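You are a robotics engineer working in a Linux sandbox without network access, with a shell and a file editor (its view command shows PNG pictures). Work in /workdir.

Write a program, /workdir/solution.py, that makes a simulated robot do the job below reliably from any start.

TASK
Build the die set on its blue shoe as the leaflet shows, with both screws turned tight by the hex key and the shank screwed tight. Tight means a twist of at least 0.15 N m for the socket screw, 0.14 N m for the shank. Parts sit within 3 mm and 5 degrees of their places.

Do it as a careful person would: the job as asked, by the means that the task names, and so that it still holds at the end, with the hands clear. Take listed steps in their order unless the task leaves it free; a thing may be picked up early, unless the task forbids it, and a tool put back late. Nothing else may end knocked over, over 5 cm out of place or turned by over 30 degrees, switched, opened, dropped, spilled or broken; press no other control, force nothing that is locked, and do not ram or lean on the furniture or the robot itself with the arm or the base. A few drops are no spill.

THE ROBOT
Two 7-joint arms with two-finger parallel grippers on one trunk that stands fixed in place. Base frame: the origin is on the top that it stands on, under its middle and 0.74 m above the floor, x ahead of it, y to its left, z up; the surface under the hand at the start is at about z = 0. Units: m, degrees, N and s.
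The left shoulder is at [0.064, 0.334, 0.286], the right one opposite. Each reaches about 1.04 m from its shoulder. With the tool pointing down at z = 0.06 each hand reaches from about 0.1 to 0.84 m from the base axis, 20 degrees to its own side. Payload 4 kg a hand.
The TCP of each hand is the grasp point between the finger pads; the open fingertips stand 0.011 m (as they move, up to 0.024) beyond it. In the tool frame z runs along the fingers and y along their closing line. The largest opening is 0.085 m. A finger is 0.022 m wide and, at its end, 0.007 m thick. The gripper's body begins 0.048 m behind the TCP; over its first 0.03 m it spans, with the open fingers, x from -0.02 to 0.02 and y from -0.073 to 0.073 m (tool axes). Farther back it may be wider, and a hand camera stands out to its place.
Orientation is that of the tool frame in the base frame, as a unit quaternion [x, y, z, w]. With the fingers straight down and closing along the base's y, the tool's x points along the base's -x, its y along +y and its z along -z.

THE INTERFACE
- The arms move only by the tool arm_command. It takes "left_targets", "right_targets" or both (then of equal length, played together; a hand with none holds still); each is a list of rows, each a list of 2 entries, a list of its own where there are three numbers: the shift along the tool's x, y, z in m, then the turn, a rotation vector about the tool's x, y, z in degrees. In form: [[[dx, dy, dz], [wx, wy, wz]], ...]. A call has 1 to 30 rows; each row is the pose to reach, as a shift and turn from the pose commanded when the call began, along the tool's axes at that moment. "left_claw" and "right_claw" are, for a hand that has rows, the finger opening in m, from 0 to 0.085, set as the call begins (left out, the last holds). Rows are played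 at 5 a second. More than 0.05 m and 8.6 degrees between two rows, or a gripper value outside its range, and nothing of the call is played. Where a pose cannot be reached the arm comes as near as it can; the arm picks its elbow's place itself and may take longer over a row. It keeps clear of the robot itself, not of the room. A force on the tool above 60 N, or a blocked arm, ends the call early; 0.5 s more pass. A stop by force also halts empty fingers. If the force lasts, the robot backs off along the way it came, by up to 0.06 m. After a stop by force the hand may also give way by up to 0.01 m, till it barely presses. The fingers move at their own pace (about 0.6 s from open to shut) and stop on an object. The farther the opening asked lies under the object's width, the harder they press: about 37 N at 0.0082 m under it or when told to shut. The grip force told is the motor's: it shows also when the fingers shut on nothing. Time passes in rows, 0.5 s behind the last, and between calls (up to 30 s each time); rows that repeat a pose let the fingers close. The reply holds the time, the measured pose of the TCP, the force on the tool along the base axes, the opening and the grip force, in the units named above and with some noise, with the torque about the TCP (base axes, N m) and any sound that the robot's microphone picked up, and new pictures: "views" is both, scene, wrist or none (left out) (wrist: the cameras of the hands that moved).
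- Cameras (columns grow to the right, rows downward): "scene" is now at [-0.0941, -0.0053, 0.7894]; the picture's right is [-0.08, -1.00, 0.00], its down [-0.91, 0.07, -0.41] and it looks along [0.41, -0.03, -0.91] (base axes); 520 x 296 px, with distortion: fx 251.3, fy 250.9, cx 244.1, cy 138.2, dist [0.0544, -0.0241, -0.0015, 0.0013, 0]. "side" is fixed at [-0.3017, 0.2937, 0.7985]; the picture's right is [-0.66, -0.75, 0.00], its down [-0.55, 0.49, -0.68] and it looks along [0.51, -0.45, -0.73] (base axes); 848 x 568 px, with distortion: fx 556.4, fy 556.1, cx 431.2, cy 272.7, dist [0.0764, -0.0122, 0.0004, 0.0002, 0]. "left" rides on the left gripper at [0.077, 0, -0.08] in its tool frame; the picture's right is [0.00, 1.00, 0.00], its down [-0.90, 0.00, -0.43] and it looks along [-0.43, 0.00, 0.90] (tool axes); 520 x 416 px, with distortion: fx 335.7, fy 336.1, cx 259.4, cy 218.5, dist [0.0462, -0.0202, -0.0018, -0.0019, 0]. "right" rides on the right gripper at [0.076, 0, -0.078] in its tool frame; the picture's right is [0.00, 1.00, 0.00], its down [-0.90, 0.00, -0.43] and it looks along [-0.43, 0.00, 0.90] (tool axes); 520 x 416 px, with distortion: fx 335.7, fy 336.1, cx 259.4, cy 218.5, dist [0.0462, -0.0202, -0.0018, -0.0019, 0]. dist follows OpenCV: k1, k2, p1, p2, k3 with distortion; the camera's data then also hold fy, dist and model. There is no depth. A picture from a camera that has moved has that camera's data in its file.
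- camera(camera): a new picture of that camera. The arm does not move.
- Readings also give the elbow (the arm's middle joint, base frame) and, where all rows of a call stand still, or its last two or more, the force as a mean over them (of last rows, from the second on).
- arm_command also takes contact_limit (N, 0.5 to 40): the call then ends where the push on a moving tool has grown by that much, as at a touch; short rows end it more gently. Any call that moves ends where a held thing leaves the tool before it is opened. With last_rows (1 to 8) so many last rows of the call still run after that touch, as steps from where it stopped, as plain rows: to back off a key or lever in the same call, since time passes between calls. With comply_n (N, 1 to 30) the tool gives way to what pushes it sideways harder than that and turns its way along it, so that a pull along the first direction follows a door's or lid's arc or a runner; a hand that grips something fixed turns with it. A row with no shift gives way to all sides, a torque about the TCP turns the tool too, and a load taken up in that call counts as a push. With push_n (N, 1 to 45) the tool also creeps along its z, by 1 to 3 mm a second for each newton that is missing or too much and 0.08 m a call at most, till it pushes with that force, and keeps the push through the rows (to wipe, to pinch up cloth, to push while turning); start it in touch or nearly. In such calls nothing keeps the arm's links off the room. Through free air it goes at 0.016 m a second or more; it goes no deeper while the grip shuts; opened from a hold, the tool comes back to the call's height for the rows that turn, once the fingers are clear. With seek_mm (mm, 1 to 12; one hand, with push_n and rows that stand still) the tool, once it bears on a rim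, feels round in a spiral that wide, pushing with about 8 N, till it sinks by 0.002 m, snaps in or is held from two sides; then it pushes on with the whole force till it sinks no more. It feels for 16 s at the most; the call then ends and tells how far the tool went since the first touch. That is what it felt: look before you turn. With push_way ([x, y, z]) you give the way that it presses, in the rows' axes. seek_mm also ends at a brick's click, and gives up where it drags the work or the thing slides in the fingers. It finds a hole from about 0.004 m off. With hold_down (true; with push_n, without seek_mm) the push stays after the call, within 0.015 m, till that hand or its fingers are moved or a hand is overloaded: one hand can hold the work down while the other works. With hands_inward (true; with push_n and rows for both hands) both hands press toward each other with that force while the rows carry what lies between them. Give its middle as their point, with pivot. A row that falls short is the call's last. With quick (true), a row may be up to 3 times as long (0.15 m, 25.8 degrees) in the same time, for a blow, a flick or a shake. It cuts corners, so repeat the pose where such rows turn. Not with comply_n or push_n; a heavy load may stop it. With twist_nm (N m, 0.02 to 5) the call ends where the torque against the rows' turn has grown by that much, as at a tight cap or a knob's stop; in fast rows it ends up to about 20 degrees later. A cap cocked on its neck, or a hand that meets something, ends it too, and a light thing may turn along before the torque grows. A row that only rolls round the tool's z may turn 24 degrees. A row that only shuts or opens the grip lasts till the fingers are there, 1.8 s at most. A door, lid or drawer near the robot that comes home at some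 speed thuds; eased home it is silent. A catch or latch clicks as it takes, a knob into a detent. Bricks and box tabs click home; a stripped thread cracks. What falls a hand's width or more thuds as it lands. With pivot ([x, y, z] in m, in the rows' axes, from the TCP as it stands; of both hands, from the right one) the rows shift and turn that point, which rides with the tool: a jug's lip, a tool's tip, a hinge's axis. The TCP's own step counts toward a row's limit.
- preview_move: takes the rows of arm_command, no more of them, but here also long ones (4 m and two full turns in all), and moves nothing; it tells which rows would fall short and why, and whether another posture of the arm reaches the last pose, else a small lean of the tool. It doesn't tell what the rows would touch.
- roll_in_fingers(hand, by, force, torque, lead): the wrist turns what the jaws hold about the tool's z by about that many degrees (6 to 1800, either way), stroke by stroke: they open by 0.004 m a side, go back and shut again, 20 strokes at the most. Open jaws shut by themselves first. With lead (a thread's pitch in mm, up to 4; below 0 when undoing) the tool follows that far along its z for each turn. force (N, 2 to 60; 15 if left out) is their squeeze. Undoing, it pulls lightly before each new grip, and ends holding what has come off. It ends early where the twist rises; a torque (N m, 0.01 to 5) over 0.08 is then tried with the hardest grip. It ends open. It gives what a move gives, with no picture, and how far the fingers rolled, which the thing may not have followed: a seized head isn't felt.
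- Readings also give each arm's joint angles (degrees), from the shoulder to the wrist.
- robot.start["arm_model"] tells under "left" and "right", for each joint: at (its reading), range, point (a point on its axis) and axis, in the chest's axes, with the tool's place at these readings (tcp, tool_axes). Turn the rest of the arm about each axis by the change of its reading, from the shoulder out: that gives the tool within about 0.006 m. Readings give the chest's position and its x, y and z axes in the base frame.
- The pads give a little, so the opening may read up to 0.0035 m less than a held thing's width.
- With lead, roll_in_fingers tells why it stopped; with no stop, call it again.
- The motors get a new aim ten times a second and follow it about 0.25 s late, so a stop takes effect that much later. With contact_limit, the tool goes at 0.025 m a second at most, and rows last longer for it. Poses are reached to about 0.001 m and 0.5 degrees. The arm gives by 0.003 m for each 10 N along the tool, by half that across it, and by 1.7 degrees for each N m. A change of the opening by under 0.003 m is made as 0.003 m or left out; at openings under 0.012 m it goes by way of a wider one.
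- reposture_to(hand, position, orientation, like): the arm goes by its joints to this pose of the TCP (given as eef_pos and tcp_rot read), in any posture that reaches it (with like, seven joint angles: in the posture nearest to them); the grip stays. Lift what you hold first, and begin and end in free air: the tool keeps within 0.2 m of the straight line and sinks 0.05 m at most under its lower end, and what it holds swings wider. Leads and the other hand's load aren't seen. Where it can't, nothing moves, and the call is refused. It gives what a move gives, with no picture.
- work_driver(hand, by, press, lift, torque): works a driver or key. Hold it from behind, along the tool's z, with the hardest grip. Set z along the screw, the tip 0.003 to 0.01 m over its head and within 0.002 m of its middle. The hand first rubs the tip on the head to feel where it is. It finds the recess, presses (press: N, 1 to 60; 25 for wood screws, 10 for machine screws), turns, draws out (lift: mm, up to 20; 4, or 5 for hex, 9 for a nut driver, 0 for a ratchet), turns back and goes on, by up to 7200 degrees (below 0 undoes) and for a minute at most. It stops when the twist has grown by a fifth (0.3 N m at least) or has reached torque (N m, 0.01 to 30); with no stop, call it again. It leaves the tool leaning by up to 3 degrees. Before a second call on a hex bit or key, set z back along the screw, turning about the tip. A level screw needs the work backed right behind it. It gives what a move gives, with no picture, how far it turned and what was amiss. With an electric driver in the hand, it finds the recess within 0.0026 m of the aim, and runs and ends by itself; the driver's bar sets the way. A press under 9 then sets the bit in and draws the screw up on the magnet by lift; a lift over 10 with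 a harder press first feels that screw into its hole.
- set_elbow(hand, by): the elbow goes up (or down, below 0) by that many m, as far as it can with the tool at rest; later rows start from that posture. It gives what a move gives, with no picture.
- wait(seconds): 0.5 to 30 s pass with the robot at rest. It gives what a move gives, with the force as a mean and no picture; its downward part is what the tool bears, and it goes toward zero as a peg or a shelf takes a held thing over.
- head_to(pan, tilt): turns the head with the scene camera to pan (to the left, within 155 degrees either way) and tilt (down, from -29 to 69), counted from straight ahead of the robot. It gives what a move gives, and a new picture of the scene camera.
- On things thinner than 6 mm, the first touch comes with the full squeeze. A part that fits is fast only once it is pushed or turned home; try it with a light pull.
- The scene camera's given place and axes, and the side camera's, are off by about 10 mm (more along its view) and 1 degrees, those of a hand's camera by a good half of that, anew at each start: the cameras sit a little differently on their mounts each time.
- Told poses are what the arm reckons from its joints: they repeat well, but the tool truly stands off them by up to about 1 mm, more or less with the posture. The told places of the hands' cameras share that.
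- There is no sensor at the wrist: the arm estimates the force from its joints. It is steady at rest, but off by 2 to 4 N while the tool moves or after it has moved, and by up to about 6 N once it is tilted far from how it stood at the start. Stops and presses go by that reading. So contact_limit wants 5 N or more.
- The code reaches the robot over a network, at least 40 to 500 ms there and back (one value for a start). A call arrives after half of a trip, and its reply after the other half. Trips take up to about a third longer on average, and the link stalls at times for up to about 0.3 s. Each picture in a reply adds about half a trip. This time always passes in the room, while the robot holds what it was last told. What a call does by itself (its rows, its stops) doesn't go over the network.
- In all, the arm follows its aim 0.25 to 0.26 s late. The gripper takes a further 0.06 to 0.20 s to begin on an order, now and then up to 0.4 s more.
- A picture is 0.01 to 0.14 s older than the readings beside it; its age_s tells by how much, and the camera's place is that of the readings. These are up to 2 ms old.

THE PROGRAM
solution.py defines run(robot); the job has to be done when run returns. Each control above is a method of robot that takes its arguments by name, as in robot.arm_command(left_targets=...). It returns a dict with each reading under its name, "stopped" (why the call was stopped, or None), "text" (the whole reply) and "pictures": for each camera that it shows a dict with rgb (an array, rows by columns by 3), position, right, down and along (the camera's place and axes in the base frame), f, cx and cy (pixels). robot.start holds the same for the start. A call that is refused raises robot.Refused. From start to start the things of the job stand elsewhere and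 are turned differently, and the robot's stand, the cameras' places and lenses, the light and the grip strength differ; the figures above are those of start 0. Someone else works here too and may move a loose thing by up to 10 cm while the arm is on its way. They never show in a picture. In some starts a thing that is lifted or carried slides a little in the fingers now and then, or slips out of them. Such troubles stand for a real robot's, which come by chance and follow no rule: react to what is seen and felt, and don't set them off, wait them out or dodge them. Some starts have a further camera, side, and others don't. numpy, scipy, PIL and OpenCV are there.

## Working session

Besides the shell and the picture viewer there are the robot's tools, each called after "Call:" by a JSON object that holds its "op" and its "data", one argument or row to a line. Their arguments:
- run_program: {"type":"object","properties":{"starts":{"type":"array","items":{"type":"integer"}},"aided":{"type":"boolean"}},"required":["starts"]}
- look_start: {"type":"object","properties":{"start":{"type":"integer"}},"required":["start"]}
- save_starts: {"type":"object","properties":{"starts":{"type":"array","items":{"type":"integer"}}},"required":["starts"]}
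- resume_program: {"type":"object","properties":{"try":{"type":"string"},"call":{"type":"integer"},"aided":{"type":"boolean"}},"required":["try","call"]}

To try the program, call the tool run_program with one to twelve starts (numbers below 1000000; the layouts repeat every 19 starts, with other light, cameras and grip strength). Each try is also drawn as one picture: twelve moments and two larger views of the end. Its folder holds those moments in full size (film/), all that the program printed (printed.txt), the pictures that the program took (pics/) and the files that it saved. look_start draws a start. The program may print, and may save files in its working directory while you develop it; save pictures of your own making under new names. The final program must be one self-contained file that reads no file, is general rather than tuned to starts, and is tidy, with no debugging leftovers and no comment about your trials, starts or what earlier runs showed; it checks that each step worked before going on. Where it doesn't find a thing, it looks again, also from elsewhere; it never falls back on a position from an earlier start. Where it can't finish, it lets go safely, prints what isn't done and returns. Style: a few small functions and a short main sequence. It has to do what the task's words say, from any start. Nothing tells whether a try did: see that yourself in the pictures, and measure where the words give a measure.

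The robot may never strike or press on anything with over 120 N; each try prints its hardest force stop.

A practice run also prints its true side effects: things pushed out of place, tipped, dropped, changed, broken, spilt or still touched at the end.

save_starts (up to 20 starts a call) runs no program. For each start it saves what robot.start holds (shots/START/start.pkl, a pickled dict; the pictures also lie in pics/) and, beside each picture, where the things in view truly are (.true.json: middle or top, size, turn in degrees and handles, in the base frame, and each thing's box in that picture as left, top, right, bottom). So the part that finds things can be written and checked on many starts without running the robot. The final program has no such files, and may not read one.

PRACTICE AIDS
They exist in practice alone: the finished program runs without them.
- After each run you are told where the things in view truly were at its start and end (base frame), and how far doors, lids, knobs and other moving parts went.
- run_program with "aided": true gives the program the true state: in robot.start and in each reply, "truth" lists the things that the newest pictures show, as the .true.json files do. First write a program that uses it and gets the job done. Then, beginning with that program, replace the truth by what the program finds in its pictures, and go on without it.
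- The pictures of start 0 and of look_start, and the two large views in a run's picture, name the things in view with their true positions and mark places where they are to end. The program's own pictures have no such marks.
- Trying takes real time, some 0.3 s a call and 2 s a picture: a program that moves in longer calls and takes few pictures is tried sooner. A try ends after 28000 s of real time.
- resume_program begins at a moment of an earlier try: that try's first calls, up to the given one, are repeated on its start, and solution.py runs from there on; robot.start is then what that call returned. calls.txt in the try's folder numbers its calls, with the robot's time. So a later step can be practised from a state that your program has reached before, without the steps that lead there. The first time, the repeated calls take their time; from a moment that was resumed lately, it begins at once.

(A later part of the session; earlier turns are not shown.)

```bash
cd /workdir && ls && ls dev runs | head -100 && wc -l dev/*.py && cat runs/014_start2/log.txt | cut -c1-260 | head -150
```

```text
build.py
dev
fix6.pkl
mont.py
pics
plan_test.py
runs
shots
solution.py
start0
t1.py
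t10.py
t11.py
t12.py
t13.py
t14.py
t15.py
t16.py
t17.py
t18.py
t19.py
t2.py
t20.py
t21.py
t22.py
t23.py
t24.py
t25.py
t26.py
t3.py
t4.py
t5.py
t6.py
t7.py
t8.py
t9.py
tools_truth.py
v
dev:
a_world.py
b_arm.py
base0.py
base1.py
c_eyes.py
cam.py
d_bench.py
e1.py
e2.py
e3.py
e4.py
e5.py
e6.py
e7.py
e_build.py
extra.py
fake.py
lab.py
wrap.py

runs:
002_start6
003_start6
004_start6
005_start6
006_start1
006_start11
006_start14
006_start4
007_start0
007_start1
007_start11
007_start13
007_start14
007_start2
007_start4
007_start8
008_start0
008_start1
008_start20
008_start8
009_start19
009_start20
009_start21
009_start22
009_start23
009_start24
009_start25
009_start26
009_start27
009_start28
009_start29
009_start30
010_start2
010_start3
010_start6
010_start7
011_start25
012_start25
013_start6
014_start11
014_start13
014_start2
014_start3
  172 dev/a_world.py
  196 dev/b_arm.py
   37 dev/base0.py
   67 dev/base1.py
  253 dev/c_eyes.py
   62 dev/cam.py
  342 dev/d_bench.py
   27 dev/e1.py
   35 dev/e2.py
   46 dev/e3.py
   87 dev/e4.py
   38 dev/e5.py
   57 dev/e6.py
   22 dev/e7.py
  151 dev/e_build.py
    9 dev/extra.py
   26 dev/fake.py
   44 dev/lab.py
   84 dev/wrap.py
 1755 total
[87 129s] stock: missing [] 24 views 36s shoe [324.5  -0.6]; hex key [ 408.7 -271.2]; spring [287.8 139.5]; spring [448.9 112.2]; stripper plate [120.1 -27.2]; top plate [238.7 283.8]; die block [451.9  23.1]; thick pillar [ 294.2 -199.4]; thin pillar [ 294.3 
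[87 129s] == die block
[88 129s]  choose die block 0.1s right w 60 bother 5 pitch 0 spin 12 -> pitch 0 spin -51
[92 166s]   shows die block edge 0.40 tint 0.88 moved [-0.2 -0.1] 0.3 err [-1.3  0.1  0. ] tilt 0 yaw 0.0
[94 170s]   arm_comm r contact=9 z=21.0 F=[-0.6  0.   1.6] w=69.2  right joints allow a turn about the tool's z of: [230.0, -210.0]
[95 172s]   arm_comm r right_c=0.0 z=21.4 F=[ 0.1 -1.1  1.7] w=60.0  right joints allow a turn about the tool's z of: [230.0, -210.0]
[99 177s]   grip edge 0.36 slide [-1.   0.   0.9] -0.5 belief err [-1.2  0.2  0.2] tilt 0 yaw 0.2 seen err [-2.2  0.2 -0.7] tilt 0 yaw 0.2
[99 177s]   shows shoe edge 0.35 tint 0.82 moved [-0.2 -0.6] 0.1 err [-1.1 -0.4 -0. ] tilt 0 yaw -0.0
[101 183s]   arm_comm r contact=8 z=41.4 F=[-1.9  0.7  0.3] w=60.0 load [-0.4 -0.3 20. ] tilt 0.0 right joints allow a turn about the tool's z of: [180.0, -290.0] | stopped in row 8 (right hand): the force on the tool changed by as much as was asked; the comma
[103 186s] == bush
[106 192s]  choose bush 0.2s left w 20 bother 0 pitch 0 spin -3 -> pitch -0 spin -24
[110 201s]   shows bush edge 0.34 tint 0.66 moved [0.2 0.2] 0.0 err [-0.3 -0.6  0. ] tilt 0
[112 205s]   arm_comm l contact=9 z=31.2 F=[-3.4 -0.8  1.2] w=28.8  left joints allow a turn about the tool's z of: [230.0, -220.0]
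[113 206s]   arm_comm l left_cl=0.0 z=31.0 F=[-3.5 -0.8  1.1] w=20.0  left joints allow a turn about the tool's z of: [230.0, -220.0]
[117 211s]   grip edge 0.41 slide [-0.  0.  0.] 0.5 belief err [-0.4 -0.4  0.3] tilt 0 seen err [-0.4 -0.4  0.3] tilt 0
[117 211s]   shows shoe edge 0.37 tint 0.78 moved [-0.1  0.6] 0.0 err [-0.5 -0.3 -0. ] tilt 0 yaw -0.0
[119 215s]   arm_comm l contact=8 z=64.8 F=[-2.7  2.5  6.8] w=20.0 load [-0.1  0.5 33.8] tilt 0.3 left joints allow a turn about the tool's z of: [210.0, -260.0]
[120 217s]   arm_comm l contact=30 z=61.2 F=[-5.1  3.8 19.6] w=20.0 load [ 0.7  0.8 30.2] tilt 0.2 left joints allow a turn about the tool's z of: [210.0, -260.0]
[123 221s] == pressing the bush
[124 223s]   arm_comm l left_cl=0.0 z=106.0 F=[0.1 0.7 1.1] w=0.0  left joints allow a turn about the tool's z of: [210.0, -260.0]
[127 227s]   arm_comm l contact=10 z=71.8 F=[-2.   0.6  3.6] w=0.0  left joints allow a turn about the tool's z of: [200.0, -270.0] | stopped in row 6 (left hand): the force on the tool changed by as much as was asked; the commanded pose now lies on the row's 
[128 230s]   arm_comm l push_n=45 z=60.1 F=[-9.2  8.7 43.7] w=0.0  left joints allow a turn about the tool's z of: [200.0, -270.0]
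[129 232s]   arm_comm l push_n=5 z=60.3 F=[-2.5  0.3  3.2] w=0.0  left joints allow a turn about the tool's z of: [200.0, -270.0]
[130 233s] == stripper plate
[131 233s]  choose stripper plate 0.4s left w 48 bother 0 pitch 15 spin -156 -> pitch 15 spin -47
[136 244s]   shows stripper plate edge 0.44 tint 0.89 moved [0. 0.] -0.9 err [-0.9 -0.2  0. ] tilt 0 yaw -0.4
[138 248s]   arm_comm l contact=9 z=24.9 F=[-3.4 -0.7  4.4] w=57.6  left joints allow a turn about the tool's z of: [80.0, -230.0]
[139 250s]   arm_comm l left_cl=0.0 z=25.2 F=[-3.4 -1.   4.6] w=48.0  left joints allow a turn about the tool's z of: [80.0, -230.0]
[143 258s]   grip edge 0.36 slide [-0.3  0.   0.5] -0.5 belief err [ 0.1 -0.7 -0.3] tilt 0 yaw -0.1 seen err [ 0.1 -0.5 -0.9] tilt 0 yaw -0.1
[143 258s]   shows shoe edge 0.40 tint 0.74 moved [0.2 0.1] 0.0 err [-0.4 -0.6 -0. ] tilt 0 yaw -0.0
[145 263s]   arm_comm l contact=8 z=61.5 F=[-1.5 -0.5  1.8] w=48.0 load [ 0.1  0.4 36.3] tilt 0.3 left joints allow a turn about the tool's z of: [200.0, -290.0] | stopped in row 4 (left hand): the force on the tool changed by as much as was asked; the command
[147 266s] == first screw
[147 266s]  choose screw 0.0s None
[148 266s]  choose screw 0.5s left w 13 bother 10 pitch 0 spin -34 -> pitch -0 spin 18
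[152 279s]   shows screw edge 0.31 tint 0.76 moved [0.  0.6] -0.1 err [-0.  -0.6  0.6] tilt 86
[154 283s]   arm_comm l contact=9 z=28.1 F=[-0.9 -1.   0.9] w=19.6  left joints allow a turn about the tool's z of: [190.0, -110.0]
[155 285s]   arm_comm l left_cl=0.0 z=28.5 F=[-0.9 -1.1  1.1] w=12.8  left joints allow a turn about the tool's z of: [190.0, -110.0]
[159 290s]   grip edge 0.22 slide [-0.1 -0.   0.1] 2.5 belief err [ 0.5 -0.9  0.7] tilt 85 seen err [ 0.8 -1.1 -0.2] tilt 85
[160 295s]   arm_comm l contact=7 z=28.7 F=[-2.4  0.7  2.3] w=12.8 load [ -74.5 -165.8    4.3] tilt 86.1 left joints allow a turn about the tool's z of: [260.0, -100.0] | stopped in row 16 (left hand): the force on the tool changed by as much as was asked; the
[163 298s]  choose screw 0.2s left w 13 bother 0 pitch -30 spin 5 -> pitch 56 spin -113
[167 303s]   shows screw edge 0.36 tint 0.64 moved [ 0.  -0.6] 0.0 err [-0.1 -1.3  0.6] tilt 86
[169 307s]   arm_comm l contact=9 z=28.7 F=[-2.6  0.4  4.2] w=21.6  left joints allow a turn about the tool's z of: [250.0, -210.0]
[170 309s]   arm_comm l left_cl=0.0 z=28.4 F=[-3.4  0.3  3.4] w=12.8  left joints allow a turn about the tool's z of: [250.0, -210.0]
[174 316s]   grip edge 0.21 slide [-6.5  0.   0.9] -0.7 belief err [ 0.3 -0.2  0.9] tilt 1 seen err [ 2.2  2.1 -5.1] tilt 1
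[174 316s]   shows shoe edge 0.35 tint 0.59 moved [-0.2  0.7] 0.0 err [ 0.3 -0.3 -0. ] tilt 0 yaw -0.0
[176 321s]   arm_comm l contact=8 z=79.0 F=[-2.2 -2.1  3.7] w=12.8 load [21.1 14.2 27.3] tilt 0.2 left joints allow a turn about the tool's z of: [120.0, -340.0]
[178 324s] == second screw
[179 324s]  choose screw 0.7s left w 13 bother 0 pitch -20 spin 60 -> pitch 66 spin -120
[183 333s]   shows screw edge 0.45 tint 0.22 moved [-0.  -0.6] -0.2 err [-1.  -0.2  0.6] tilt 86
[185 337s]   arm_comm l contact=9 z=28.7 F=[-3.2 -0.7  3.1] w=21.6  left joints allow a turn about the tool's z of: [260.0, -150.0]
[186 338s]   arm_comm l left_cl=0.0 z=29.0 F=[-3.1 -0.7  3.3] w=12.8  left joints allow a turn about the tool's z of: [260.0, -150.0]
[192 349s]   grip edge 0.29 slide [ 0.6 -0.  -2.5] 2.6 belief err [ 0.2 -0.4  0.6] tilt 0 seen err [1.  0.5 2.5] tilt 0
[192 349s]   shows shoe edge 0.32 tint 0.61 moved [-0.3  0.1] 0.3 err [ 0.4 -0.  -0. ] tilt 0 yaw 0.3
[194 354s]   arm_comm l contact=8 z=76.6 F=[-3.8  1.2  3.5] w=12.8 load [-21.3 -13.6  27.2] tilt 0.4 left joints allow a turn about the tool's z of: [120.0, -350.0]
[196 357s] == tightening the screws
[197 357s]  choose hex key 0.1s left w 16 bother 0 pitch 0 spin -30 -> pitch 0 spin 2
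[202 365s]   shows hex key edge 0.31 tint 0.94 moved [0.2 0. ] 0.3 err [-1.3 -0.4 -0.1] tilt 0 yaw 0.3
[204 370s]   arm_comm l contact=9 z=127.0 F=[-3.9 -1.3  1.9] w=24.8  left joints allow a turn about the tool's z of: [150.0, -220.0]
[205 371s]   arm_comm l left_cl=0.0 z=127.4 F=[-3.5 -1.5  2.7] w=16.8  left joints allow a turn about the tool's z of: [150.0, -220.0]
[210 378s]   grip edge 0.26 slide [ 1.3 -0.  -2.8] -0.5 belief err [ 0.5 -0.5 -0.2] tilt 0 yaw 0.2 seen err [ 0.5 -1.4  2.6] tilt 0 yaw 0.2
[210 378s]   shows shoe edge 0.34 tint 0.79 moved [ 1.  -0.6] -0.3 err [-0.2 -1.1 -0. ] tilt 0 yaw -0.0
[212 447s]   work_dri l by=3600 press=10 lift=5 torque=0.3 z=183.2 F=[-1.5 -0.5  2.1] w=16.8 load [22.1 10.7 60.8] tilt 0.8 turned: 201.0 | stopped: the bit has found no recess
[217 457s]   grip edge 0.12 slide [-0.4 -0.   1.9] 2.7 belief err [ 1.7  0.2 -2.2] tilt 2 yaw -0.4 seen err [ 1.7 -1.8 -4.1] tilt 2 yaw -0.4
[217 457s]   shows shoe edge 0.34 tint 0.79 moved [-0.6 -0.2] 0.0 err [-0.4 -0.5 -0. ] tilt 0 yaw -0.0
[219 514s]   work_dri l by=3600 press=10 lift=5 torque=0.3 z=181.6 F=[-1.9 -0.1 -0.4] w=16.4 load [22.2 22.2 59.4] tilt 3.2 turned: 404.0 | stopped: the bit has left its recess
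[224 520s]   grip edge 0.17 slide [ 0.3 -0.  -3.9] 1.6 belief err [ 7.1  1.4 -3.4] tilt 8 yaw 0.2 seen err [ 7.1 -0.3  0.4] tilt 8 yaw 0.2
[224 520s]   shows shoe edge 0.34 tint 0.79 moved [0.2 0. ] 0.0 err [-0.4 -0.7 -0. ] tilt 0 yaw -0.0
[226 558s]   work_dri l by=3600 press=10 lift=5 torque=0.3 z=148.1 F=[-1.   0.2 -1.6] w=15.6 load [21.5  1.7 25.8] tilt 2.5 turned: 41.0 | stopped: the bit has slid off the head
[231 568s]   grip edge 0.23 slide [ 1.3 -0.  -1.9] 7.5 belief err [18.4  4.5 -5.1] tilt 23 yaw -0.7 seen err [18.5 -3.3 -2.9] tilt 23 yaw -0.7
[231 568s]   shows shoe edge 0.31 tint 0.75 moved [0.  0.2] 0.0 err [-0.2 -0.7 -0. ] tilt 0 yaw -0.0
[234 635s]   work_dri l by=3600 press=10 lift=5 torque=0.3 z=140.3 F=[-1.  -1.6  3. ] w=15.6 load [52.1 20.1 23.4] tilt 17.1 turned: 0.0 | stopped: the bit has found no recess
[238 640s]   grip edge 0.26 slide [ 0.6  0.  -3.7] 6.4 belief err [18.1 -7.2 -5.5] tilt 23 yaw 0.1 seen err [ 14.2 -11.9  -1.6] tilt 23 yaw 0.0
[238 640s]   shows shoe edge 0.33 tint 0.83 moved [-0.2  0. ] 0.0 err [-0.2 -0.5 -0. ] tilt 0 yaw -0.0
[240 657s]   work_dri l by=3600 press=10 lift=5 torque=0.3 z=116.1 F=[-1.  -1.2  1.4] w=15.6 load [-20.1 -13.9  -6.3] tilt 0.1 turned: 0.0 | stopped: no touch within 4 cm
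[244 662s]   grip edge 0.22 slide [-0.4  0.  -4.9] 3.1 belief err [18.8 -7.6 -5.9] tilt 23 yaw 0.1 seen err [17.4 -9.3 -1. ] tilt 23 yaw 0.1
[244 662s]   shows shoe edge 0.33 tint 0.84 moved [-0.5  0. ] 0.0 err [-0.2 -0.  -0. ] tilt 0 yaw -0.0
[246 680s]   work_dri l by=3600 press=10 lift=5 torque=0.3 z=116.5 F=[-1.3 -0.4  1.5] w=15.6 load [-20.6 -14.1  -5.9] tilt 0.1 turned: 0.0 | stopped: no touch within 4 cm
[250 685s]   grip edge 0.27 slide [ 0.5  0.  -2.7] 7.0 belief err [18.1 -6.9 -5.6] tilt 23 yaw 0.1 seen err [ 13.9 -11.9  -2.6] tilt 23 yaw 0.1
[250 685s]   shows shoe edge 0.33 tint 0.83 moved [0.3 0.1] 0.0 err [-0.1 -0.3 -0. ] tilt 0 yaw -0.0
[252 703s]   work_dri l by=3600 press=10 lift=5 torque=0.3 z=116.2 F=[-2.2 -1.5  2.7] w=15.6 load [-19.2 -13.7  -6.2] tilt 0.5 turned: 0.0 | stopped: no touch within 4 cm
[256 708s]   grip edge 0.28 slide [ 0.3 -0.  -2. ] 7.5 belief err [17.9 -7.  -5.5] tilt 23 yaw -0.5 seen err [ 13.5 -12.1  -3.2] tilt 23 yaw -0.4
[256 708s]   shows shoe edge 0.33 tint 0.83 moved [0. 0.] 0.0 err [-0.1 -0.3 -0. ] tilt 0 yaw -0.0
[258 726s]   work_dri l by=3600 press=10 lift=5 torque=0.3 z=116.3 F=[-0.6 -3.2  1.7] w=15.6 load [-20.2 -14.1  -6.1] tilt 0.3 turned: 0.0 | stopped: no touch within 4 cm
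[262 732s]   grip edge 0.29 slide [ 0.3 -0.   0.1] 2.7 belief err [17.9  3.2 -1.2] tilt 23 yaw -0.4 seen err [17.9  0.5 -1.4] tilt 23 yaw -0.4
[263 736s]   arm_comm l contact=8 z=127.8 F=[0.3 0.2 1.4] w=15.6 load [271.6  85.4   5.4] tilt 0.8 left joints allow a turn about the tool's z of: [160.0, -210.0]
[265 739s] == thin pillar
[266 739s]  choose thin pillar 0.2s left w 16 bother 0 pitch 0 spin 4 -> pitch -0 spin 6
[270 744s]   shows thin pillar edge 0.26 tint 0.57 moved [0.  0.2] 0.0 err [-0.5 -0.3  0. ] tilt 0
[272 748s]   arm_comm l contact=9 z=105.2 F=[-1.2 -1.4  1.5] w=24.4  left joints allow a turn about the tool's z of: [220.0, -210.0]
[273 750s]   arm_comm l left_cl=0.0 z=105.7 F=[-1.2 -0.6  1.1] w=15.6  left joints allow a turn about the tool's z of: [220.0, -210.0]
[277 755s]   grip edge 0.29 slide [-1.9  0.   1.7] 1.1 belief err [ 0.1 -0.1 -0.3] tilt 1 seen err [-0.8  0.7 -2. ] tilt 1
[277 755s]   shows shoe edge 0.28 tint 0.68 moved [-0.2  0.2] 0.0 err [ 0.1 -0.1 -0. ] tilt 0 yaw -0.0
[279 760s]   arm_comm l contact=8 z=102.6 F=[-1.9  0.1  5.7] w=15.6 load [-55.8  -0.7   2.9] tilt 0.3 left joints allow a turn about the tool's z of: [250.0, -240.0]
[282 764s] == thick pillar
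[283 764s]  choose thick pillar 0.1s left w 20 bother 0 pitch 0 spin 6 -> pitch -0 spin -4
[287 770s]   shows thick pillar edge 0.24 tint 0.62 moved [-0.1  0.3] 0.0 err [-0.4 -0.3  0. ] tilt 0
[289 774s]   arm_comm l contact=9 z=104.8 F=[-1.2  0.5  2.4] w=28.8  left joints allow a turn about the tool's z of: [220.0, -200.0]
[290 775s]   arm_comm l left_cl=0.0 z=104.9 F=[-0.9  0.4  2.8] w=19.6  left joints allow a turn about the tool's z of: [220.0, -200.0]
[294 780s]   grip edge 0.31 slide [-2.   0.   1.7] 1.1 belief err [-0.2 -0.4 -0.4] tilt 1 seen err [-0.9  0.8 -2.1] tilt 1
[294 780s]   shows shoe edge 0.39 tint 0.80 moved [ 0.2 -0.7] 0.1 err [-0.6 -0.3 -0. ] tilt 0 yaw 0.1
[296 785s]   arm_comm l contact=8 z=101.5 F=[-1.1 -0.1  5.2] w=19.6 load [56.1  0.3  2.6] tilt 0.2 left joints allow a turn about the tool's z of: [220.0, -230.0]
[299 789s] == first spring
[300 789s]  choose spring 0.4s left w 30 bother 0 pitch 0 spin -1 -> pitch -0 spin -24
[304 794s]   shows spring edge 0.36 tint 0.99 moved [0.2 0.6] 0.0 err [-0.4 -1.   0. ] tilt 0
[306 799s]   arm_comm l contact=9 z=50.2 F=[-0.6 -0.6  1.3] w=39.2  left joints allow a turn about the tool's z of: [230.0, -230.0]
[307 800s]   arm_comm l left_cl=0.0 z=50.7 F=[ 0.  -1.1  2.3] w=30.0  left joints allow a turn about the tool's z of: [230.0, -230.0]
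[308 802s]   arm_comm l  z=96.1 F=[-0.2 -0.5 -0.2] w=0.0 load [-112.6  125.8   45.4] tilt 0.1 left joints allow a turn about the tool's z of: [230.0, -230.0] | stopped in row 5 (left hand): the held thing left the tool; the commanded pose is now the measured o
[308 802s] TROUBLE the left arm did not get there (stopped in row 5 (left hand): the held thing left the tool; the commanded pose is now the measured one)
[370 881s]   shows hex key edge 0.07 tint 0.00 moved [ 4.2 -4. ] 2.4 
[370 881s]   shows spring edge 0.10 tint 0.24 moved [ 1.  -1.8] -0.0 err [ 0.1 -0.6 45.4] tilt 0
[370 881s] stock: missing ['hex key'] 18 views 9s shoe [324.4  -0.1]; spring [288.  139.7]; top plate [238.8 283.7]; shank [442.4 -91.6] L; punch [211.3 -54.6]; spring [447.5 111.2]
[425 961s] stock: missing ['hex key'] 34 views 7s shoe [324.4  -0.1]; spring [288.3 139.7]; top plate [238.7 283.7]; shank [442.4 -91.6] L; punch [211.5 -54.6]; spring [447.5 111.4]
[426 961s]  choose spring 0.3s left w 30 bother 0 pitch 0 spin -1 -> pitch -0 spin -24
[430 976s]   shows spring edge 0.36 tint 0.98 moved [0.4 0.6] 0.0 err [ 0.1 -1.   0. ] tilt 0
[432 980s]   arm_comm l contact=9 z=51.8 F=[-1.7 -0.9  2.8] w=39.6  left joints allow a turn about the tool's z of: [230.0, -230.0]
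[433 982s]   arm_comm l left_cl=0.0 z=52.2 F=[-1.8 -0.5  3. ] w=29.6  left joints allow a turn about the tool's z of: [230.0, -230.0]
[437 987s]   grip edge 0.20 slide [-0.4  0.   0.3] -0.4 belief err [-0.1  0.3 -0.4] tilt 1 seen err [-0.3  0.7 -0.7] tilt 1
[437 987s]   shows shoe edge 0.38 tint 0.77 moved [-0.   0.5] 0.3 err [-0.2 -0.1 -0. ] tilt 0 yaw 0.1
[439 995s]   arm_comm l contact=8 z=72.1 F=[-2.2  1.2  6.5] w=29.6 load [-56.1  -0.5  19.9] tilt 0.2 left joints allow a turn about the tool's z of: [220.0, -260.0]
[442 1000s] == second spring
[443 1000s]  choose spring 0.2s left w 30 bother 0 pitch 0 spin -5 -> pitch 0 spin -9
[447 1004s]   shows spring edge 0.38 tint 0.99 moved [0.4 0.6] 0.0 err [-0.2 -0.7  0. ] tilt 0
[449 1009s]   arm_comm l contact=9 z=51.2 F=[-2.8 -0.6  2.3] w=38.8  left joints allow a turn about the tool's z of: [250.0, -250.0]
[450 1010s]   arm_comm l left_cl=0.0 z=51.7 F=[-2.7 -1.3  3. ] w=30.4  left joints allow a turn about the tool's z of: [250.0, -250.0]
[455 1017s]   grip edge 0.30 slide [ 0.3  0.  -0.4] -0.1 belief err [-0.2 -0.  -0.2] tilt 1 seen err [-0.1 -0.3  0.2] tilt 1
[455 1017s]   shows shoe edge 0.34 tint 0.81 moved [ 0.2 -0.2] -0.1 err [-0.4 -0.3 -0. ] tilt 0 yaw -0.0
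[457 1025s]   arm_comm l contact=8 z=71.9 F=[-2.4 -1.8  8.5] w=30.0 load [56.8 -0.4 20.2] tilt 0.1 left joints allow a turn about the tool's z of: [220.0, -240.0]
[460 1030s] == top plate
[463 1037s]  choose top plate 0.2s right w 40 bother 0 pitch 0 spin 23 -> pitch 0 spin 39
[469 1050s]   shows top plate edge 0.34 tint 0.62 moved [ 0.1 -0.3] -0.0 err [-1.6 -0.5  0.3] tilt 0 yaw -0.1
[471 1054s]   arm_comm r contact=9 z=24.0 F=[-0.5 -0.3  2. ] w=49.2  right joints allow a turn about the tool's z of: [220.0, -180.0]
[472 1056s]   arm_comm r right_c=0.0 z=24.5 F=[1.2 0.5 2.1] w=40.0  right joints allow a turn about the tool's z of: [220.0, -180.0]
[476 1062s]   grip edge 0.26 slide [-0.3  0.   0.6] -1.5 belief err [-0.1 -0.   0. ] tilt 1 yaw -0.2 seen err [-0.1 -0.3 -0.5] tilt 1 yaw -0.2
[476 1062s]   shows shoe edge 0.36 tint 0.65 moved [-0.5 -0.6] 0.3 err [-1.   0.2 -0. ] tilt 0 yaw 0.3
[478 1068s]   arm_comm r contact=8 z=94.8 F=[-1.1 -1.4 -4.7] w=40.0 load [-0.2  0.2 70.3] tilt 0.1 right joints allow a turn about the tool's z of: [270.0, -200.0] | stopped in row 11 (right hand): the force on the tool changed by as much as was asked; the com
[480 1072s] == punch
[481 1072s]  choose punch 0.2s right w 16 bother 0 pitch 0 spin -1 -> pitch -0 spin 9
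[485 1076s]   shows punch edge 0.21 tint 0.50 moved [ 0.2 -0.2] 0.0 err [-0.7 -0.8  0. ] tilt 0
[487 1081s]   arm_comm r contact=9 z=71.5 F=[1.  0.6 1.6] w=24.8  right joints allow a turn about the tool's z of: [230.0, -250.0]
[488 1082s]   arm_comm r right_c=0.0 z=71.8 F=[0.7 0.7 1.9] w=15.9  right joints allow a turn about the tool's z of: [230.0, -250.0]
[492 1087s]   grip edge 0.28 slide [ 0.2  0.  -1.1] 0.0 belief err [-0.8  0.  -0.5] tilt 1 seen err [-0.7  0.2  0.6] tilt 1
[492 1087s]   shows shoe edge 0.30 tint 0.76 moved [-0.2 -0.2] -0.2 err [-1.3  0.4 -0. ] tilt 0 yaw 0.1
[494 1093s]   arm_comm r contact=8 z=119.9 F=[-1.6 -0.7  0.8] w=15.9 load [-0.2  0.3 48.1] tilt 0.3 right joints allow a turn about the tool's z of: [240.0, -230.0]
[496 1096s] == shank
[497 1096s]  choose shank 0.2s right w 20 bother 0 pitch -30 spin -41 -> pitch 76 spin -82
[501 1102s]   shows shank edge 0.31 tint 0.94 moved [0.1 0. ] 0.2 err [-0.9  0.2  0.8] tilt 106
[503 1107s]   arm_comm r contact=9 z=30.0 F=[ 1.4 -1.5  2.9] w=29.6  right joints allow a turn about the tool's z of: [180.0, -260.0]
[504 1108s]   arm_comm r right_c=0.0 z=30.2 F=[-0.7  0.3  4.7] w=20.0  right joints allow a turn about the tool's z of: [180.0, -260.0]
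[509 1119s]   grip edge 0.20 slide [-0.  -0.   1.2] -2.1 belief err [-1.1  0.7 -0.1] tilt 0 seen err [-0.5  0.7 -0.6] tilt 0
[510 1124s]   arm_comm r contact=7 z=44.9 F=[-2.6 -1.5  4.1] w=20.0 load [-173.1  127.3   -0.4] tilt 0.1 right joints allow a turn about the tool's z of: [10.0, -330.0]
```

```bash
cd /workdir && cat dev/a_world.py dev/b_arm.py
```

```text
"""Builds the die set on its shoe: die block, bush, stripper plate, screws, pillars, springs, top plate, punch, shank."""
from collections import Counter, namedtuple
from functools import cache
from itertools import combinations, islice, product

import cv2
import numpy as np
from scipy.ndimage import maximum_filter, maximum_filter1d, uniform_filter1d
from scipy.optimize import least_squares
from scipy.spatial.transform import Rotation

MM = 0.001
UP = np.array([0.0, 0.0, 1.0])
inv, norm = np.linalg.inv, np.linalg.norm


class Trouble(Exception):
    """A step did not go as it should."""


# ---------------------------------------------------------------- poses (4 x 4 matrices; m and degrees)

def shift(x=0.0, y=0.0, z=0.0):
    pose = np.eye(4)
    pose[:3, 3] = x, y, z
    return pose


def turn(x=0.0, y=0.0, z=0.0):
    pose = np.eye(4)
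    pose[:3, :3] = cv2.Rodrigues(np.radians([x, y, z]))[0]
    return pose


def apply(pose, points):
    return np.asarray(points) @ pose[:3, :3].T + pose[:3, 3]


def rotvec(pose):
    return Rotation.from_matrix(pose[:3, :3]).as_rotvec(degrees=True)


def heading(way):
    return np.degrees(np.arctan2(way[1], way[0]))


def wrap(angle):
    return (angle + 180) % 360 - 180


def swing(start, end):
    """The shortest turn that takes one direction into another."""
    axis = np.cross(start, end)
    if norm(axis) < 1e-9:
        return turn(x=0 if np.dot(start, end) > 0 else 180)
    return turn(*axis / norm(axis) * np.degrees(np.arctan2(norm(axis), np.dot(start, end))))


def downward(place, yaw, pitch=0.0):
    """A tool pose with the fingers down and the camera toward yaw."""
    return shift(*place) @ turn(z=yaw) @ turn(x=180) @ turn(y=pitch)


def line(start, goal, step=0.04):
    """Poses along the straight line to the goal."""
    way, angle = goal[:3, 3] - start[:3, 3], rotvec(inv(start) @ goal)
    count = min(int(max(norm(way) / step, norm(angle) / 8)) + 1, 30)
    return [shift(*way * k / count) @ start @ turn(*angle * k / count) for k in range(1, count + 1)]


# ---------------------------------------------------------------- the shapes of things (given in mm)

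Solid = namedtuple("Solid", "frame half corner")


def slab(length, width, foot, top, corner=0.0, at=(0, 0), lean=np.eye(4)):
    """A prism with rounded corners."""
    frame = shift(at[0] * MM, at[1] * MM, (foot + top) / 2 * MM) @ lean
    return Solid(frame, np.array([length, width, top - foot]) / 2 * MM, corner * MM)


def rod(diameter, foot, top, **where):
    return slab(diameter, diameter, foot, top, diameter / 2, **where)


def link(start, end, radius):
    """A rod between two points (m)."""
    frame = shift(*(start + end) / 2) @ swing(UP, end - start)
    return Solid(frame, np.array([radius, radius, norm(end - start) / 2]), radius)


def placed(pose, solids):
    return [solid._replace(frame=pose @ solid.frame) for solid in solids]


def distance(points, solids):
    """From each point to the nearest solid; below zero inside."""
    nearest = np.full(points.shape[:-1], 1.0)
    for frame, half, corner in solids:
        q = np.abs((points - frame[:3, 3]) @ frame[:3, :3]) - half + [corner, corner, 0]
        side = np.hypot(*np.moveaxis(np.maximum(q[..., :2], 0), -1, 0)) + np.minimum(q[..., :2].max(-1), 0) - corner
        gap = np.hypot(np.maximum(side, 0), np.maximum(q[..., 2], 0)) + np.minimum(np.maximum(side, q[..., 2]), 0)
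        nearest = np.minimum(nearest, gap)
    return nearest


def skin(solid, spacing):
    """Points that cover a solid's surface."""
    axes = [np.linspace(-h, h, 2 * int(np.ceil(h / spacing)) + 1) for h in solid.half]
    points = np.stack(np.meshgrid(*axes), -1).reshape(-1, 3)
    points = points[(np.abs(points) > solid.half - 1e-9).any(1)]
    core = np.clip(points[:, :2], solid.corner - solid.half[:2], solid.half[:2] - solid.corner)
    out = points[:, :2] - core
    points[:, :2] = core + out * np.minimum(1, solid.corner / np.maximum(norm(out, axis=1, keepdims=True), 1e-9))
    return apply(solid.frame, points)


Kind = namedtuple("Kind", "solids bevel rings colour rests symmetry", defaults=((0, 90), 0))
DOWELS, TAPPED, BORES = [(-21, 14), (21, -14)], [(21, 14), (-21, -14)], {"thin pillar": -56, "thick pillar": 56}
CORNER_HOLES = DOWELS + TAPPED

# solids: the most striking one first; rings: x, y, z and diameter of the rims of holes; rests: the tilts in which
# the thing can lie; symmetry: the turn about its axis that leaves it alike (0 for round things)
KINDS = {
    "shoe": Kind([slab(156, 84, 0, 20, 8)] + [rod(7, 20, 42, at=at) for at in DOWELS], 0.2,
                 [(-56, 0, 20, 19), (56, 0, 20, 23), (0, 0, 19, 12)] + [(*at, 19, 8.5) for at in TAPPED],
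                 "blue", (0,), 360),
    "hex key": Kind([rod(15.5, 66, 150, lean=turn(y=90)), rod(6.5, 0, 100)], 3.8, [], "red", (0,), 180),
    "spring": Kind([rod(30.4, 0, 50)], 0, [(0, 0, 50, 21)], "red"),
    "stripper plate": Kind([slab(60, 48, 0, 12, 4)], 0.2, [(0, 0, 11, 11.5)] + [(*at, 11, 8.5) for at in CORNER_HOLES],
                           "brass", (0,), 180),
    "top plate": Kind([slab(146, 40, 0, 12, 10), rod(25, 12, 19, at=(-56, 0)), rod(29, 12, 19, at=(56, 0)),
                       rod(26.5, 12, 20.5)], 0.2, [(-56, 0, 19, 16.5), (56, 0, 19, 20.5), (0, 0, 19.5, 10.5)],
                      "blue", (0,), 360),
    "die block": Kind([slab(60, 48, 0, 16, 4)], 0.2, [(0, 0, 15, 20.5)] + [(*at, 15, 8.3) for at in CORNER_HOLES],
                      "grey", (0,), 180),
    "thick pillar": Kind([rod(20, 0, 100)], 1.5, [], "grey"),
    "thin pillar": Kind([rod(16, 0, 100)], 1.6, [], "grey"),
    "shank": Kind([rod(35, 0, 24), rod(20, 24, 52)], 1.2, [], "grey", (0, 106, 91)),
    "screw": Kind([rod(13, 38, 46), rod(8, 0, 38)], 0.5, [], "dark", (86,)),
    "punch": Kind([rod(16, 50, 56), rod(10, 0, 50)], 0.3, [], "grey", (0, 86)),
    "bush": Kind([rod(20, 0, 16)], 0.8, [(0, 0, 16, 10.5)], "grey"),
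    "leaflet": Kind([slab(420, 2, -16, 281, lean=turn(x=-26.8))], 0, [], "grey", (0,), 360),
}


class Thing:
    def __init__(self, kind, pose):
        self.kind, self.pose, self.shape = kind, pose, KINDS[kind]
        self.height = max(solid.frame[2, 3] + np.abs(solid.frame[2, :3]) @ solid.half for solid in self.shape.solids)

    @property
    def solids(self):
        return placed(self.pose, self.shape.solids)

    @property
    def middle(self):
        return apply(self.pose, UP * self.height / 2)

    @property
    def upright(self):
        return self.pose[2, 2] > 0.9


def resting(kind, place, yaw, tilt=0.0, level=0.0):
    """A thing with its middle over place, tilted from upright toward yaw and bearing on the given level."""
    thing = Thing(kind, turn(z=yaw) @ turn(y=tilt))
    lowest = min(skin(solid, 0.01)[:, 2].min() for solid in thing.solids)
    thing.pose = shift(*(np.asarray(place[:2]) - thing.middle[:2]), level - lowest) @ thing.pose
    return thing


# ---------------------------------------------------------------- the arms

OPEN = 0.085
STILL = [[0, 0, 0], [0, 0, 0]]
HAND_BODY = [slab(38, 86, -100, -66, 8), slab(36, 56, -66, -48), slab(20, 36, -120, -82, at=(-43, 0)),
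             slab(26, 28, -111, -85, at=(79, 0), lean=turn(y=-25)), slab(36, 14, -122, -102, at=(52, 0)),
             rod(78, -160, -99), slab(50, 92, -172, -133, 8, at=(58, 0)), rod(86, -310, -160)]
BODY_POINTS = np.concatenate([skin(solid, max(0.015, min(solid.half) * 0.75)) for solid in HAND_BODY])


def fingertip(opening):
    """How far the fingertips stand beyond the TCP."""
    return np.interp(opening, [0, 0.016, 0.035, 0.048, 0.06, 0.07, OPEN],
                     [0.024, 0.0244, 0.0232, 0.0214, 0.019, 0.0164, 0.011])


def bar(start, end, width):
    """A link of a finger between two pivots (their y and z in the tool's frame)."""
    frame = shift(0, *(start + end) / 2 * MM) @ turn(x=heading(end - start)) @ turn(y=90)
    return Solid(frame, np.array([7, norm(end - start) / 2 + 7, width / 2]) * MM, 7 * MM)


def finger_solids(opening):
    tip, gap = fingertip(opening) / MM, opening / 2 / MM
    root, joint, heel, knuckle, drive = np.array([(13, -77), (gap + 7.5, tip - 44.5), (gap + 25.5, tip - 51),
                                                  (min(56 + gap / 3, 62), -63.5 - 0.56 * gap), (36, -83)])
    finger = [slab(22, 7.5, tip - 38, tip, at=(0, gap + 3.75)), slab(15, 7, tip - 38, tip - 6, at=(0, gap + 10)),
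              bar(root, joint, 38), bar(joint, heel, 27), bar(heel, knuckle, 27), bar(knuckle, drive, 14)]
    return finger + placed(turn(z=180), finger)


@cache
def finger_points(millimetres):
    return np.concatenate([skin(solid, 0.012) for solid in finger_solids(millimetres * MM)])


def outline(opening, load=()):
    """Points on the fingers and on what they carry, in the tool's frame."""
    return np.concatenate([finger_points(round(opening / MM))] + [skin(solid, 0.011) for solid in load])


class Arm:
    def __init__(self, robot, name):
        self.robot, self.name = robot, name
        self.side = 1 if name == "left" else -1
        model = robot.start["arm_model"][name]
        points = np.array(model["point"]) + robot.start["chest position"]
        self.shoulder = np.array([*points[0, :2], points[1, 2]])
        self.upper, self.fore = norm(points[3] - points[1]), norm(points[5] - points[3])
        self.hand = norm(np.array(model["tcp"]) - model["point"][5])
        self.base = link(self.shoulder * [1, 1, 0], self.shoulder + UP * 0.06, 0.058)
        self.wound = model["at"][6] * model["axis"][6][2]
        self.mount = self.load = self.grip = None
        self.read(robot.start)
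        self.home = self.pose

    def read(self, reply):
        self.pose = shift(*reply[f"{self.name}_eef_pos"])
        self.pose[:3, :3] = Rotation.from_quat(reply[f"{self.name}_tcp_rot"]).as_matrix()
        self.opening = reply[f"{self.name}_grip_width"]
        self.force = np.array(reply[f"{self.name}_force"])
        self.elbow = np.array(reply[f"{self.name}_elbow"])
        if self.load:
            self.load.pose = self.pose @ self.grip
        return reply

    def is_at(self, pose, within):
        miss = inv(self.pose) @ pose
        return max(norm(miss[:3, 3]), 0.1 * norm(np.radians(rotvec(miss)))) < within

    def wrist(self, pose):
        return pose[:3, 3] - self.hand * pose[:3, 2]

    def posture(self, pose):
        """The lean, bend, roll, nod and spin of the joints for a tool pose with the elbow up, and the elbow's place."""
        way = self.wrist(pose) - self.shoulder
        bend = np.arccos(np.clip((way @ way - self.upper ** 2 - self.fore ** 2) / (2 * self.upper * self.fore), -1, 1))
        lean = np.arctan2(norm(way[:2]), way[2])
        lean -= np.arctan2(self.fore * np.sin(bend), self.upper + self.fore * np.cos(bend))
        upper_arm = turn(z=heading(way)) @ turn(y=np.degrees(lean))
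        rest = (upper_arm @ turn(y=np.degrees(bend)))[:3, :3].T @ pose[:3, :3]
        angles = (np.degrees(lean), np.degrees(bend), heading(rest[:, 2]),
                  np.degrees(np.arccos(np.clip(rest[2, 2], -1, 1))), heading([rest[2, 0], -rest[2, 1]]))
        return angles, self.shoulder + upper_arm[:3, 2] * self.upper

    def slack(self, pose):
        """How many degrees the posture for a pose keeps from the nearest limit or stretched joint."""
        lean, bend, roll, nod, spin = self.posture(pose)[0]
        return min(lean + 2, bend - 15, 143 - bend, 120 - abs(roll), nod - 10, 113 - nod, 168 - abs(spin))

    def solids(self, pose, elbow):
        return ([self.base, link(self.shoulder, elbow, 0.058), link(elbow, self.wrist(pose), 0.055)]
                + placed(pose, HAND_BODY + finger_solids(self.opening)))

    def clearance(self, poses, points, solids):
        """The least room between the solids and this arm at any of the poses; points are those of outline()."""
        poses = np.array(poses)
        places, axes = poses[:, None, :3, 3], poses[:, :3, :3].transpose(0, 2, 1)
        spine = places + np.outer([0.04, -0.04, -0.12, -0.2, -0.28], UP) @ axes
        joints = np.array([[self.wrist(pose), self.posture(pose)[1], self.shoulder] for pose in poses])
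        limbs = np.linspace(joints[:, :2], joints[:, 1:], 8)
        tips, body = places + points @ axes, places + BODY_POINTS @ axes
        room = min(body[..., 2].min() - 0.004, distance(limbs, solids).min() - 0.06)
        for solid in solids + [self.base]:
            near = distance(spine, [solid]).min(1) < 0.15
            if near.any():
                room = min(room, distance(tips[near], [solid]).min(), distance(body[near], [solid]).min() - 0.002)
        return room

    def polar(self, pose):
        """A tool pose as the wrist's bearing and reach from the shoulder, the height, the tilt and the spin."""
        way = self.wrist(pose) - self.shoulder
        own = turn(z=-heading(way)) @ pose
        tilt = swing(-UP, own[:3, 2])
        return np.array([heading(way), norm(way[:2]), pose[2, 3], *rotvec(tilt)[:2], heading((tilt.T @ own)[:, 0])])

    def unpolar(self, bearing, reach, height, tilt_x=0.0, tilt_y=0.0, spin=0.0):
        pose = turn(z=bearing) @ turn(tilt_x, tilt_y) @ downward((0, 0, 0), spin)
        place = self.shoulder + apply(turn(z=bearing), [reach, 0, 0]) + self.hand * pose[:3, 2]
        return shift(place[0], place[1], height) @ pose

    def arc(self, start, end):
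        """Poses that lead round the shoulder from one pose to another, a row apart."""
        first, last = self.polar(start), self.polar(end)
        probe = [self.unpolar(*state) for state in np.linspace(first, last, 7)]
        steps = [inv(a) @ b for a, b in zip(probe, probe[1:])]
        count = int(6 * max(max(norm(step[:3, 3]) / 0.046, norm(rotvec(step)) / 8) for step in steps)) + 1
        return [self.unpolar(*state) for state in np.linspace(first, last, count + 1)[1:]]

    def route(self, start, goal, points, solids):
        """A low and roomy way up from the start, across and down to the goal, if need be with the arm drawn in
        on the way; None if there is none."""
        best, most = None, 0.003
        for drawn_in, floor in product((False, True), (0.04, 0.07, 0.1, 0.135, 0.17, 0.22, 0.29)):
            first, last = [shift(z=max(floor - apply(pose, points)[:, 2].min(), 0)) @ pose for pose in (start, goal)]
            stops = [first, last]
            if drawn_in:
                near, far = sorted(map(self.polar, stops), key=lambda state: state[1])
                bearing, _, height, *attitude = 0.3 * near + 0.7 * far
                stops.insert(1, self.unpolar(bearing, 0.38, height, *attitude))
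            across = [pose for a, b in zip(stops, stops[1:]) for pose in self.arc(a, b)]
            if min(map(self.slack, across)) < 0:
                continue
            halves = [line(a, b, 0.03)[0] for a, b in zip([first] + across, across)]
            free = self.clearance(across + halves, points, solids)
            if free > most and self.clearance(line(start, first, 0.015) + line(last, goal, 0.015), points, solids) > 0.001:
                best, most = line(start, first) + across + line(last, goal), free + 0.002
            if most > 0.017:
                break
        return best

    def rows(self, poses):
        rows, last = [], np.zeros(3)
        for pose in poses:
            step = inv(self.pose) @ pose
            angle = rotvec(step)
            last = min(angle, angle * (1 - 360 / max(norm(angle), 1e-9)), key=lambda a: norm(a - last))
            rows.append([step[:3, 3].tolist(), last.tolist()])
        return rows

    def can_follow(self, *legs):
        rows = self.rows([pose for leg in legs for pose in leg[::-int(np.ceil(len(leg) / (30 // len(legs))))][::-1]])
        return "fall short" not in self.robot.preview_move(**{f"{self.name}_targets": rows})["text"]

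    def command(self, rows, opening=None, **options):
        if opening is not None:
            options[f"{self.name}_claw"] = float(np.clip(opening, 0, OPEN))
        return self.read(self.robot.arm_command(**{f"{self.name}_targets": rows}, **options))

    def follow(self, poses, opening=None):
        for first in range(0, len(poses), 29):
            chunk = poses[first:first + 29]
            stopped = self.command(self.rows(chunk + chunk[-1:]), opening)["stopped"]
            if not stopped and not self.is_at(chunk[-1], 0.0015):
                stopped = self.command(self.rows(line(self.pose, chunk[-1], 0.01)))["stopped"]
            if stopped or not self.is_at(chunk[-1], 0.004):
                raise Trouble(f"the {self.name} arm did not get there ({stopped or 'out of reach'})")

    def move(self, goal, opening=None, step=0.04):
        self.follow(line(self.pose, goal, step), opening)

    def feel(self, goal, force, step=0.005):
        """Goes straight to the goal, or till it meets that force; tells whether it did."""
        return bool(self.command(self.rows(line(self.pose, goal, step)), contact_limit=force)["stopped"])

    def fingers(self, opening):
        self.command([STILL], opening)

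    def push(self, force, rows=10, **options):
        """Presses straight down with that force."""
        self.command([STILL] * rows, push_n=force, push_way=(-self.pose[2, :3]).tolist(), **options)

    def raise_elbow(self):
        """Brings the elbow back up to where the plans expect it."""
        if self.posture(self.pose)[1][2] > self.elbow[2] + 0.012:
            self.read(self.robot.set_elbow(hand=self.name, by=0.2))
```

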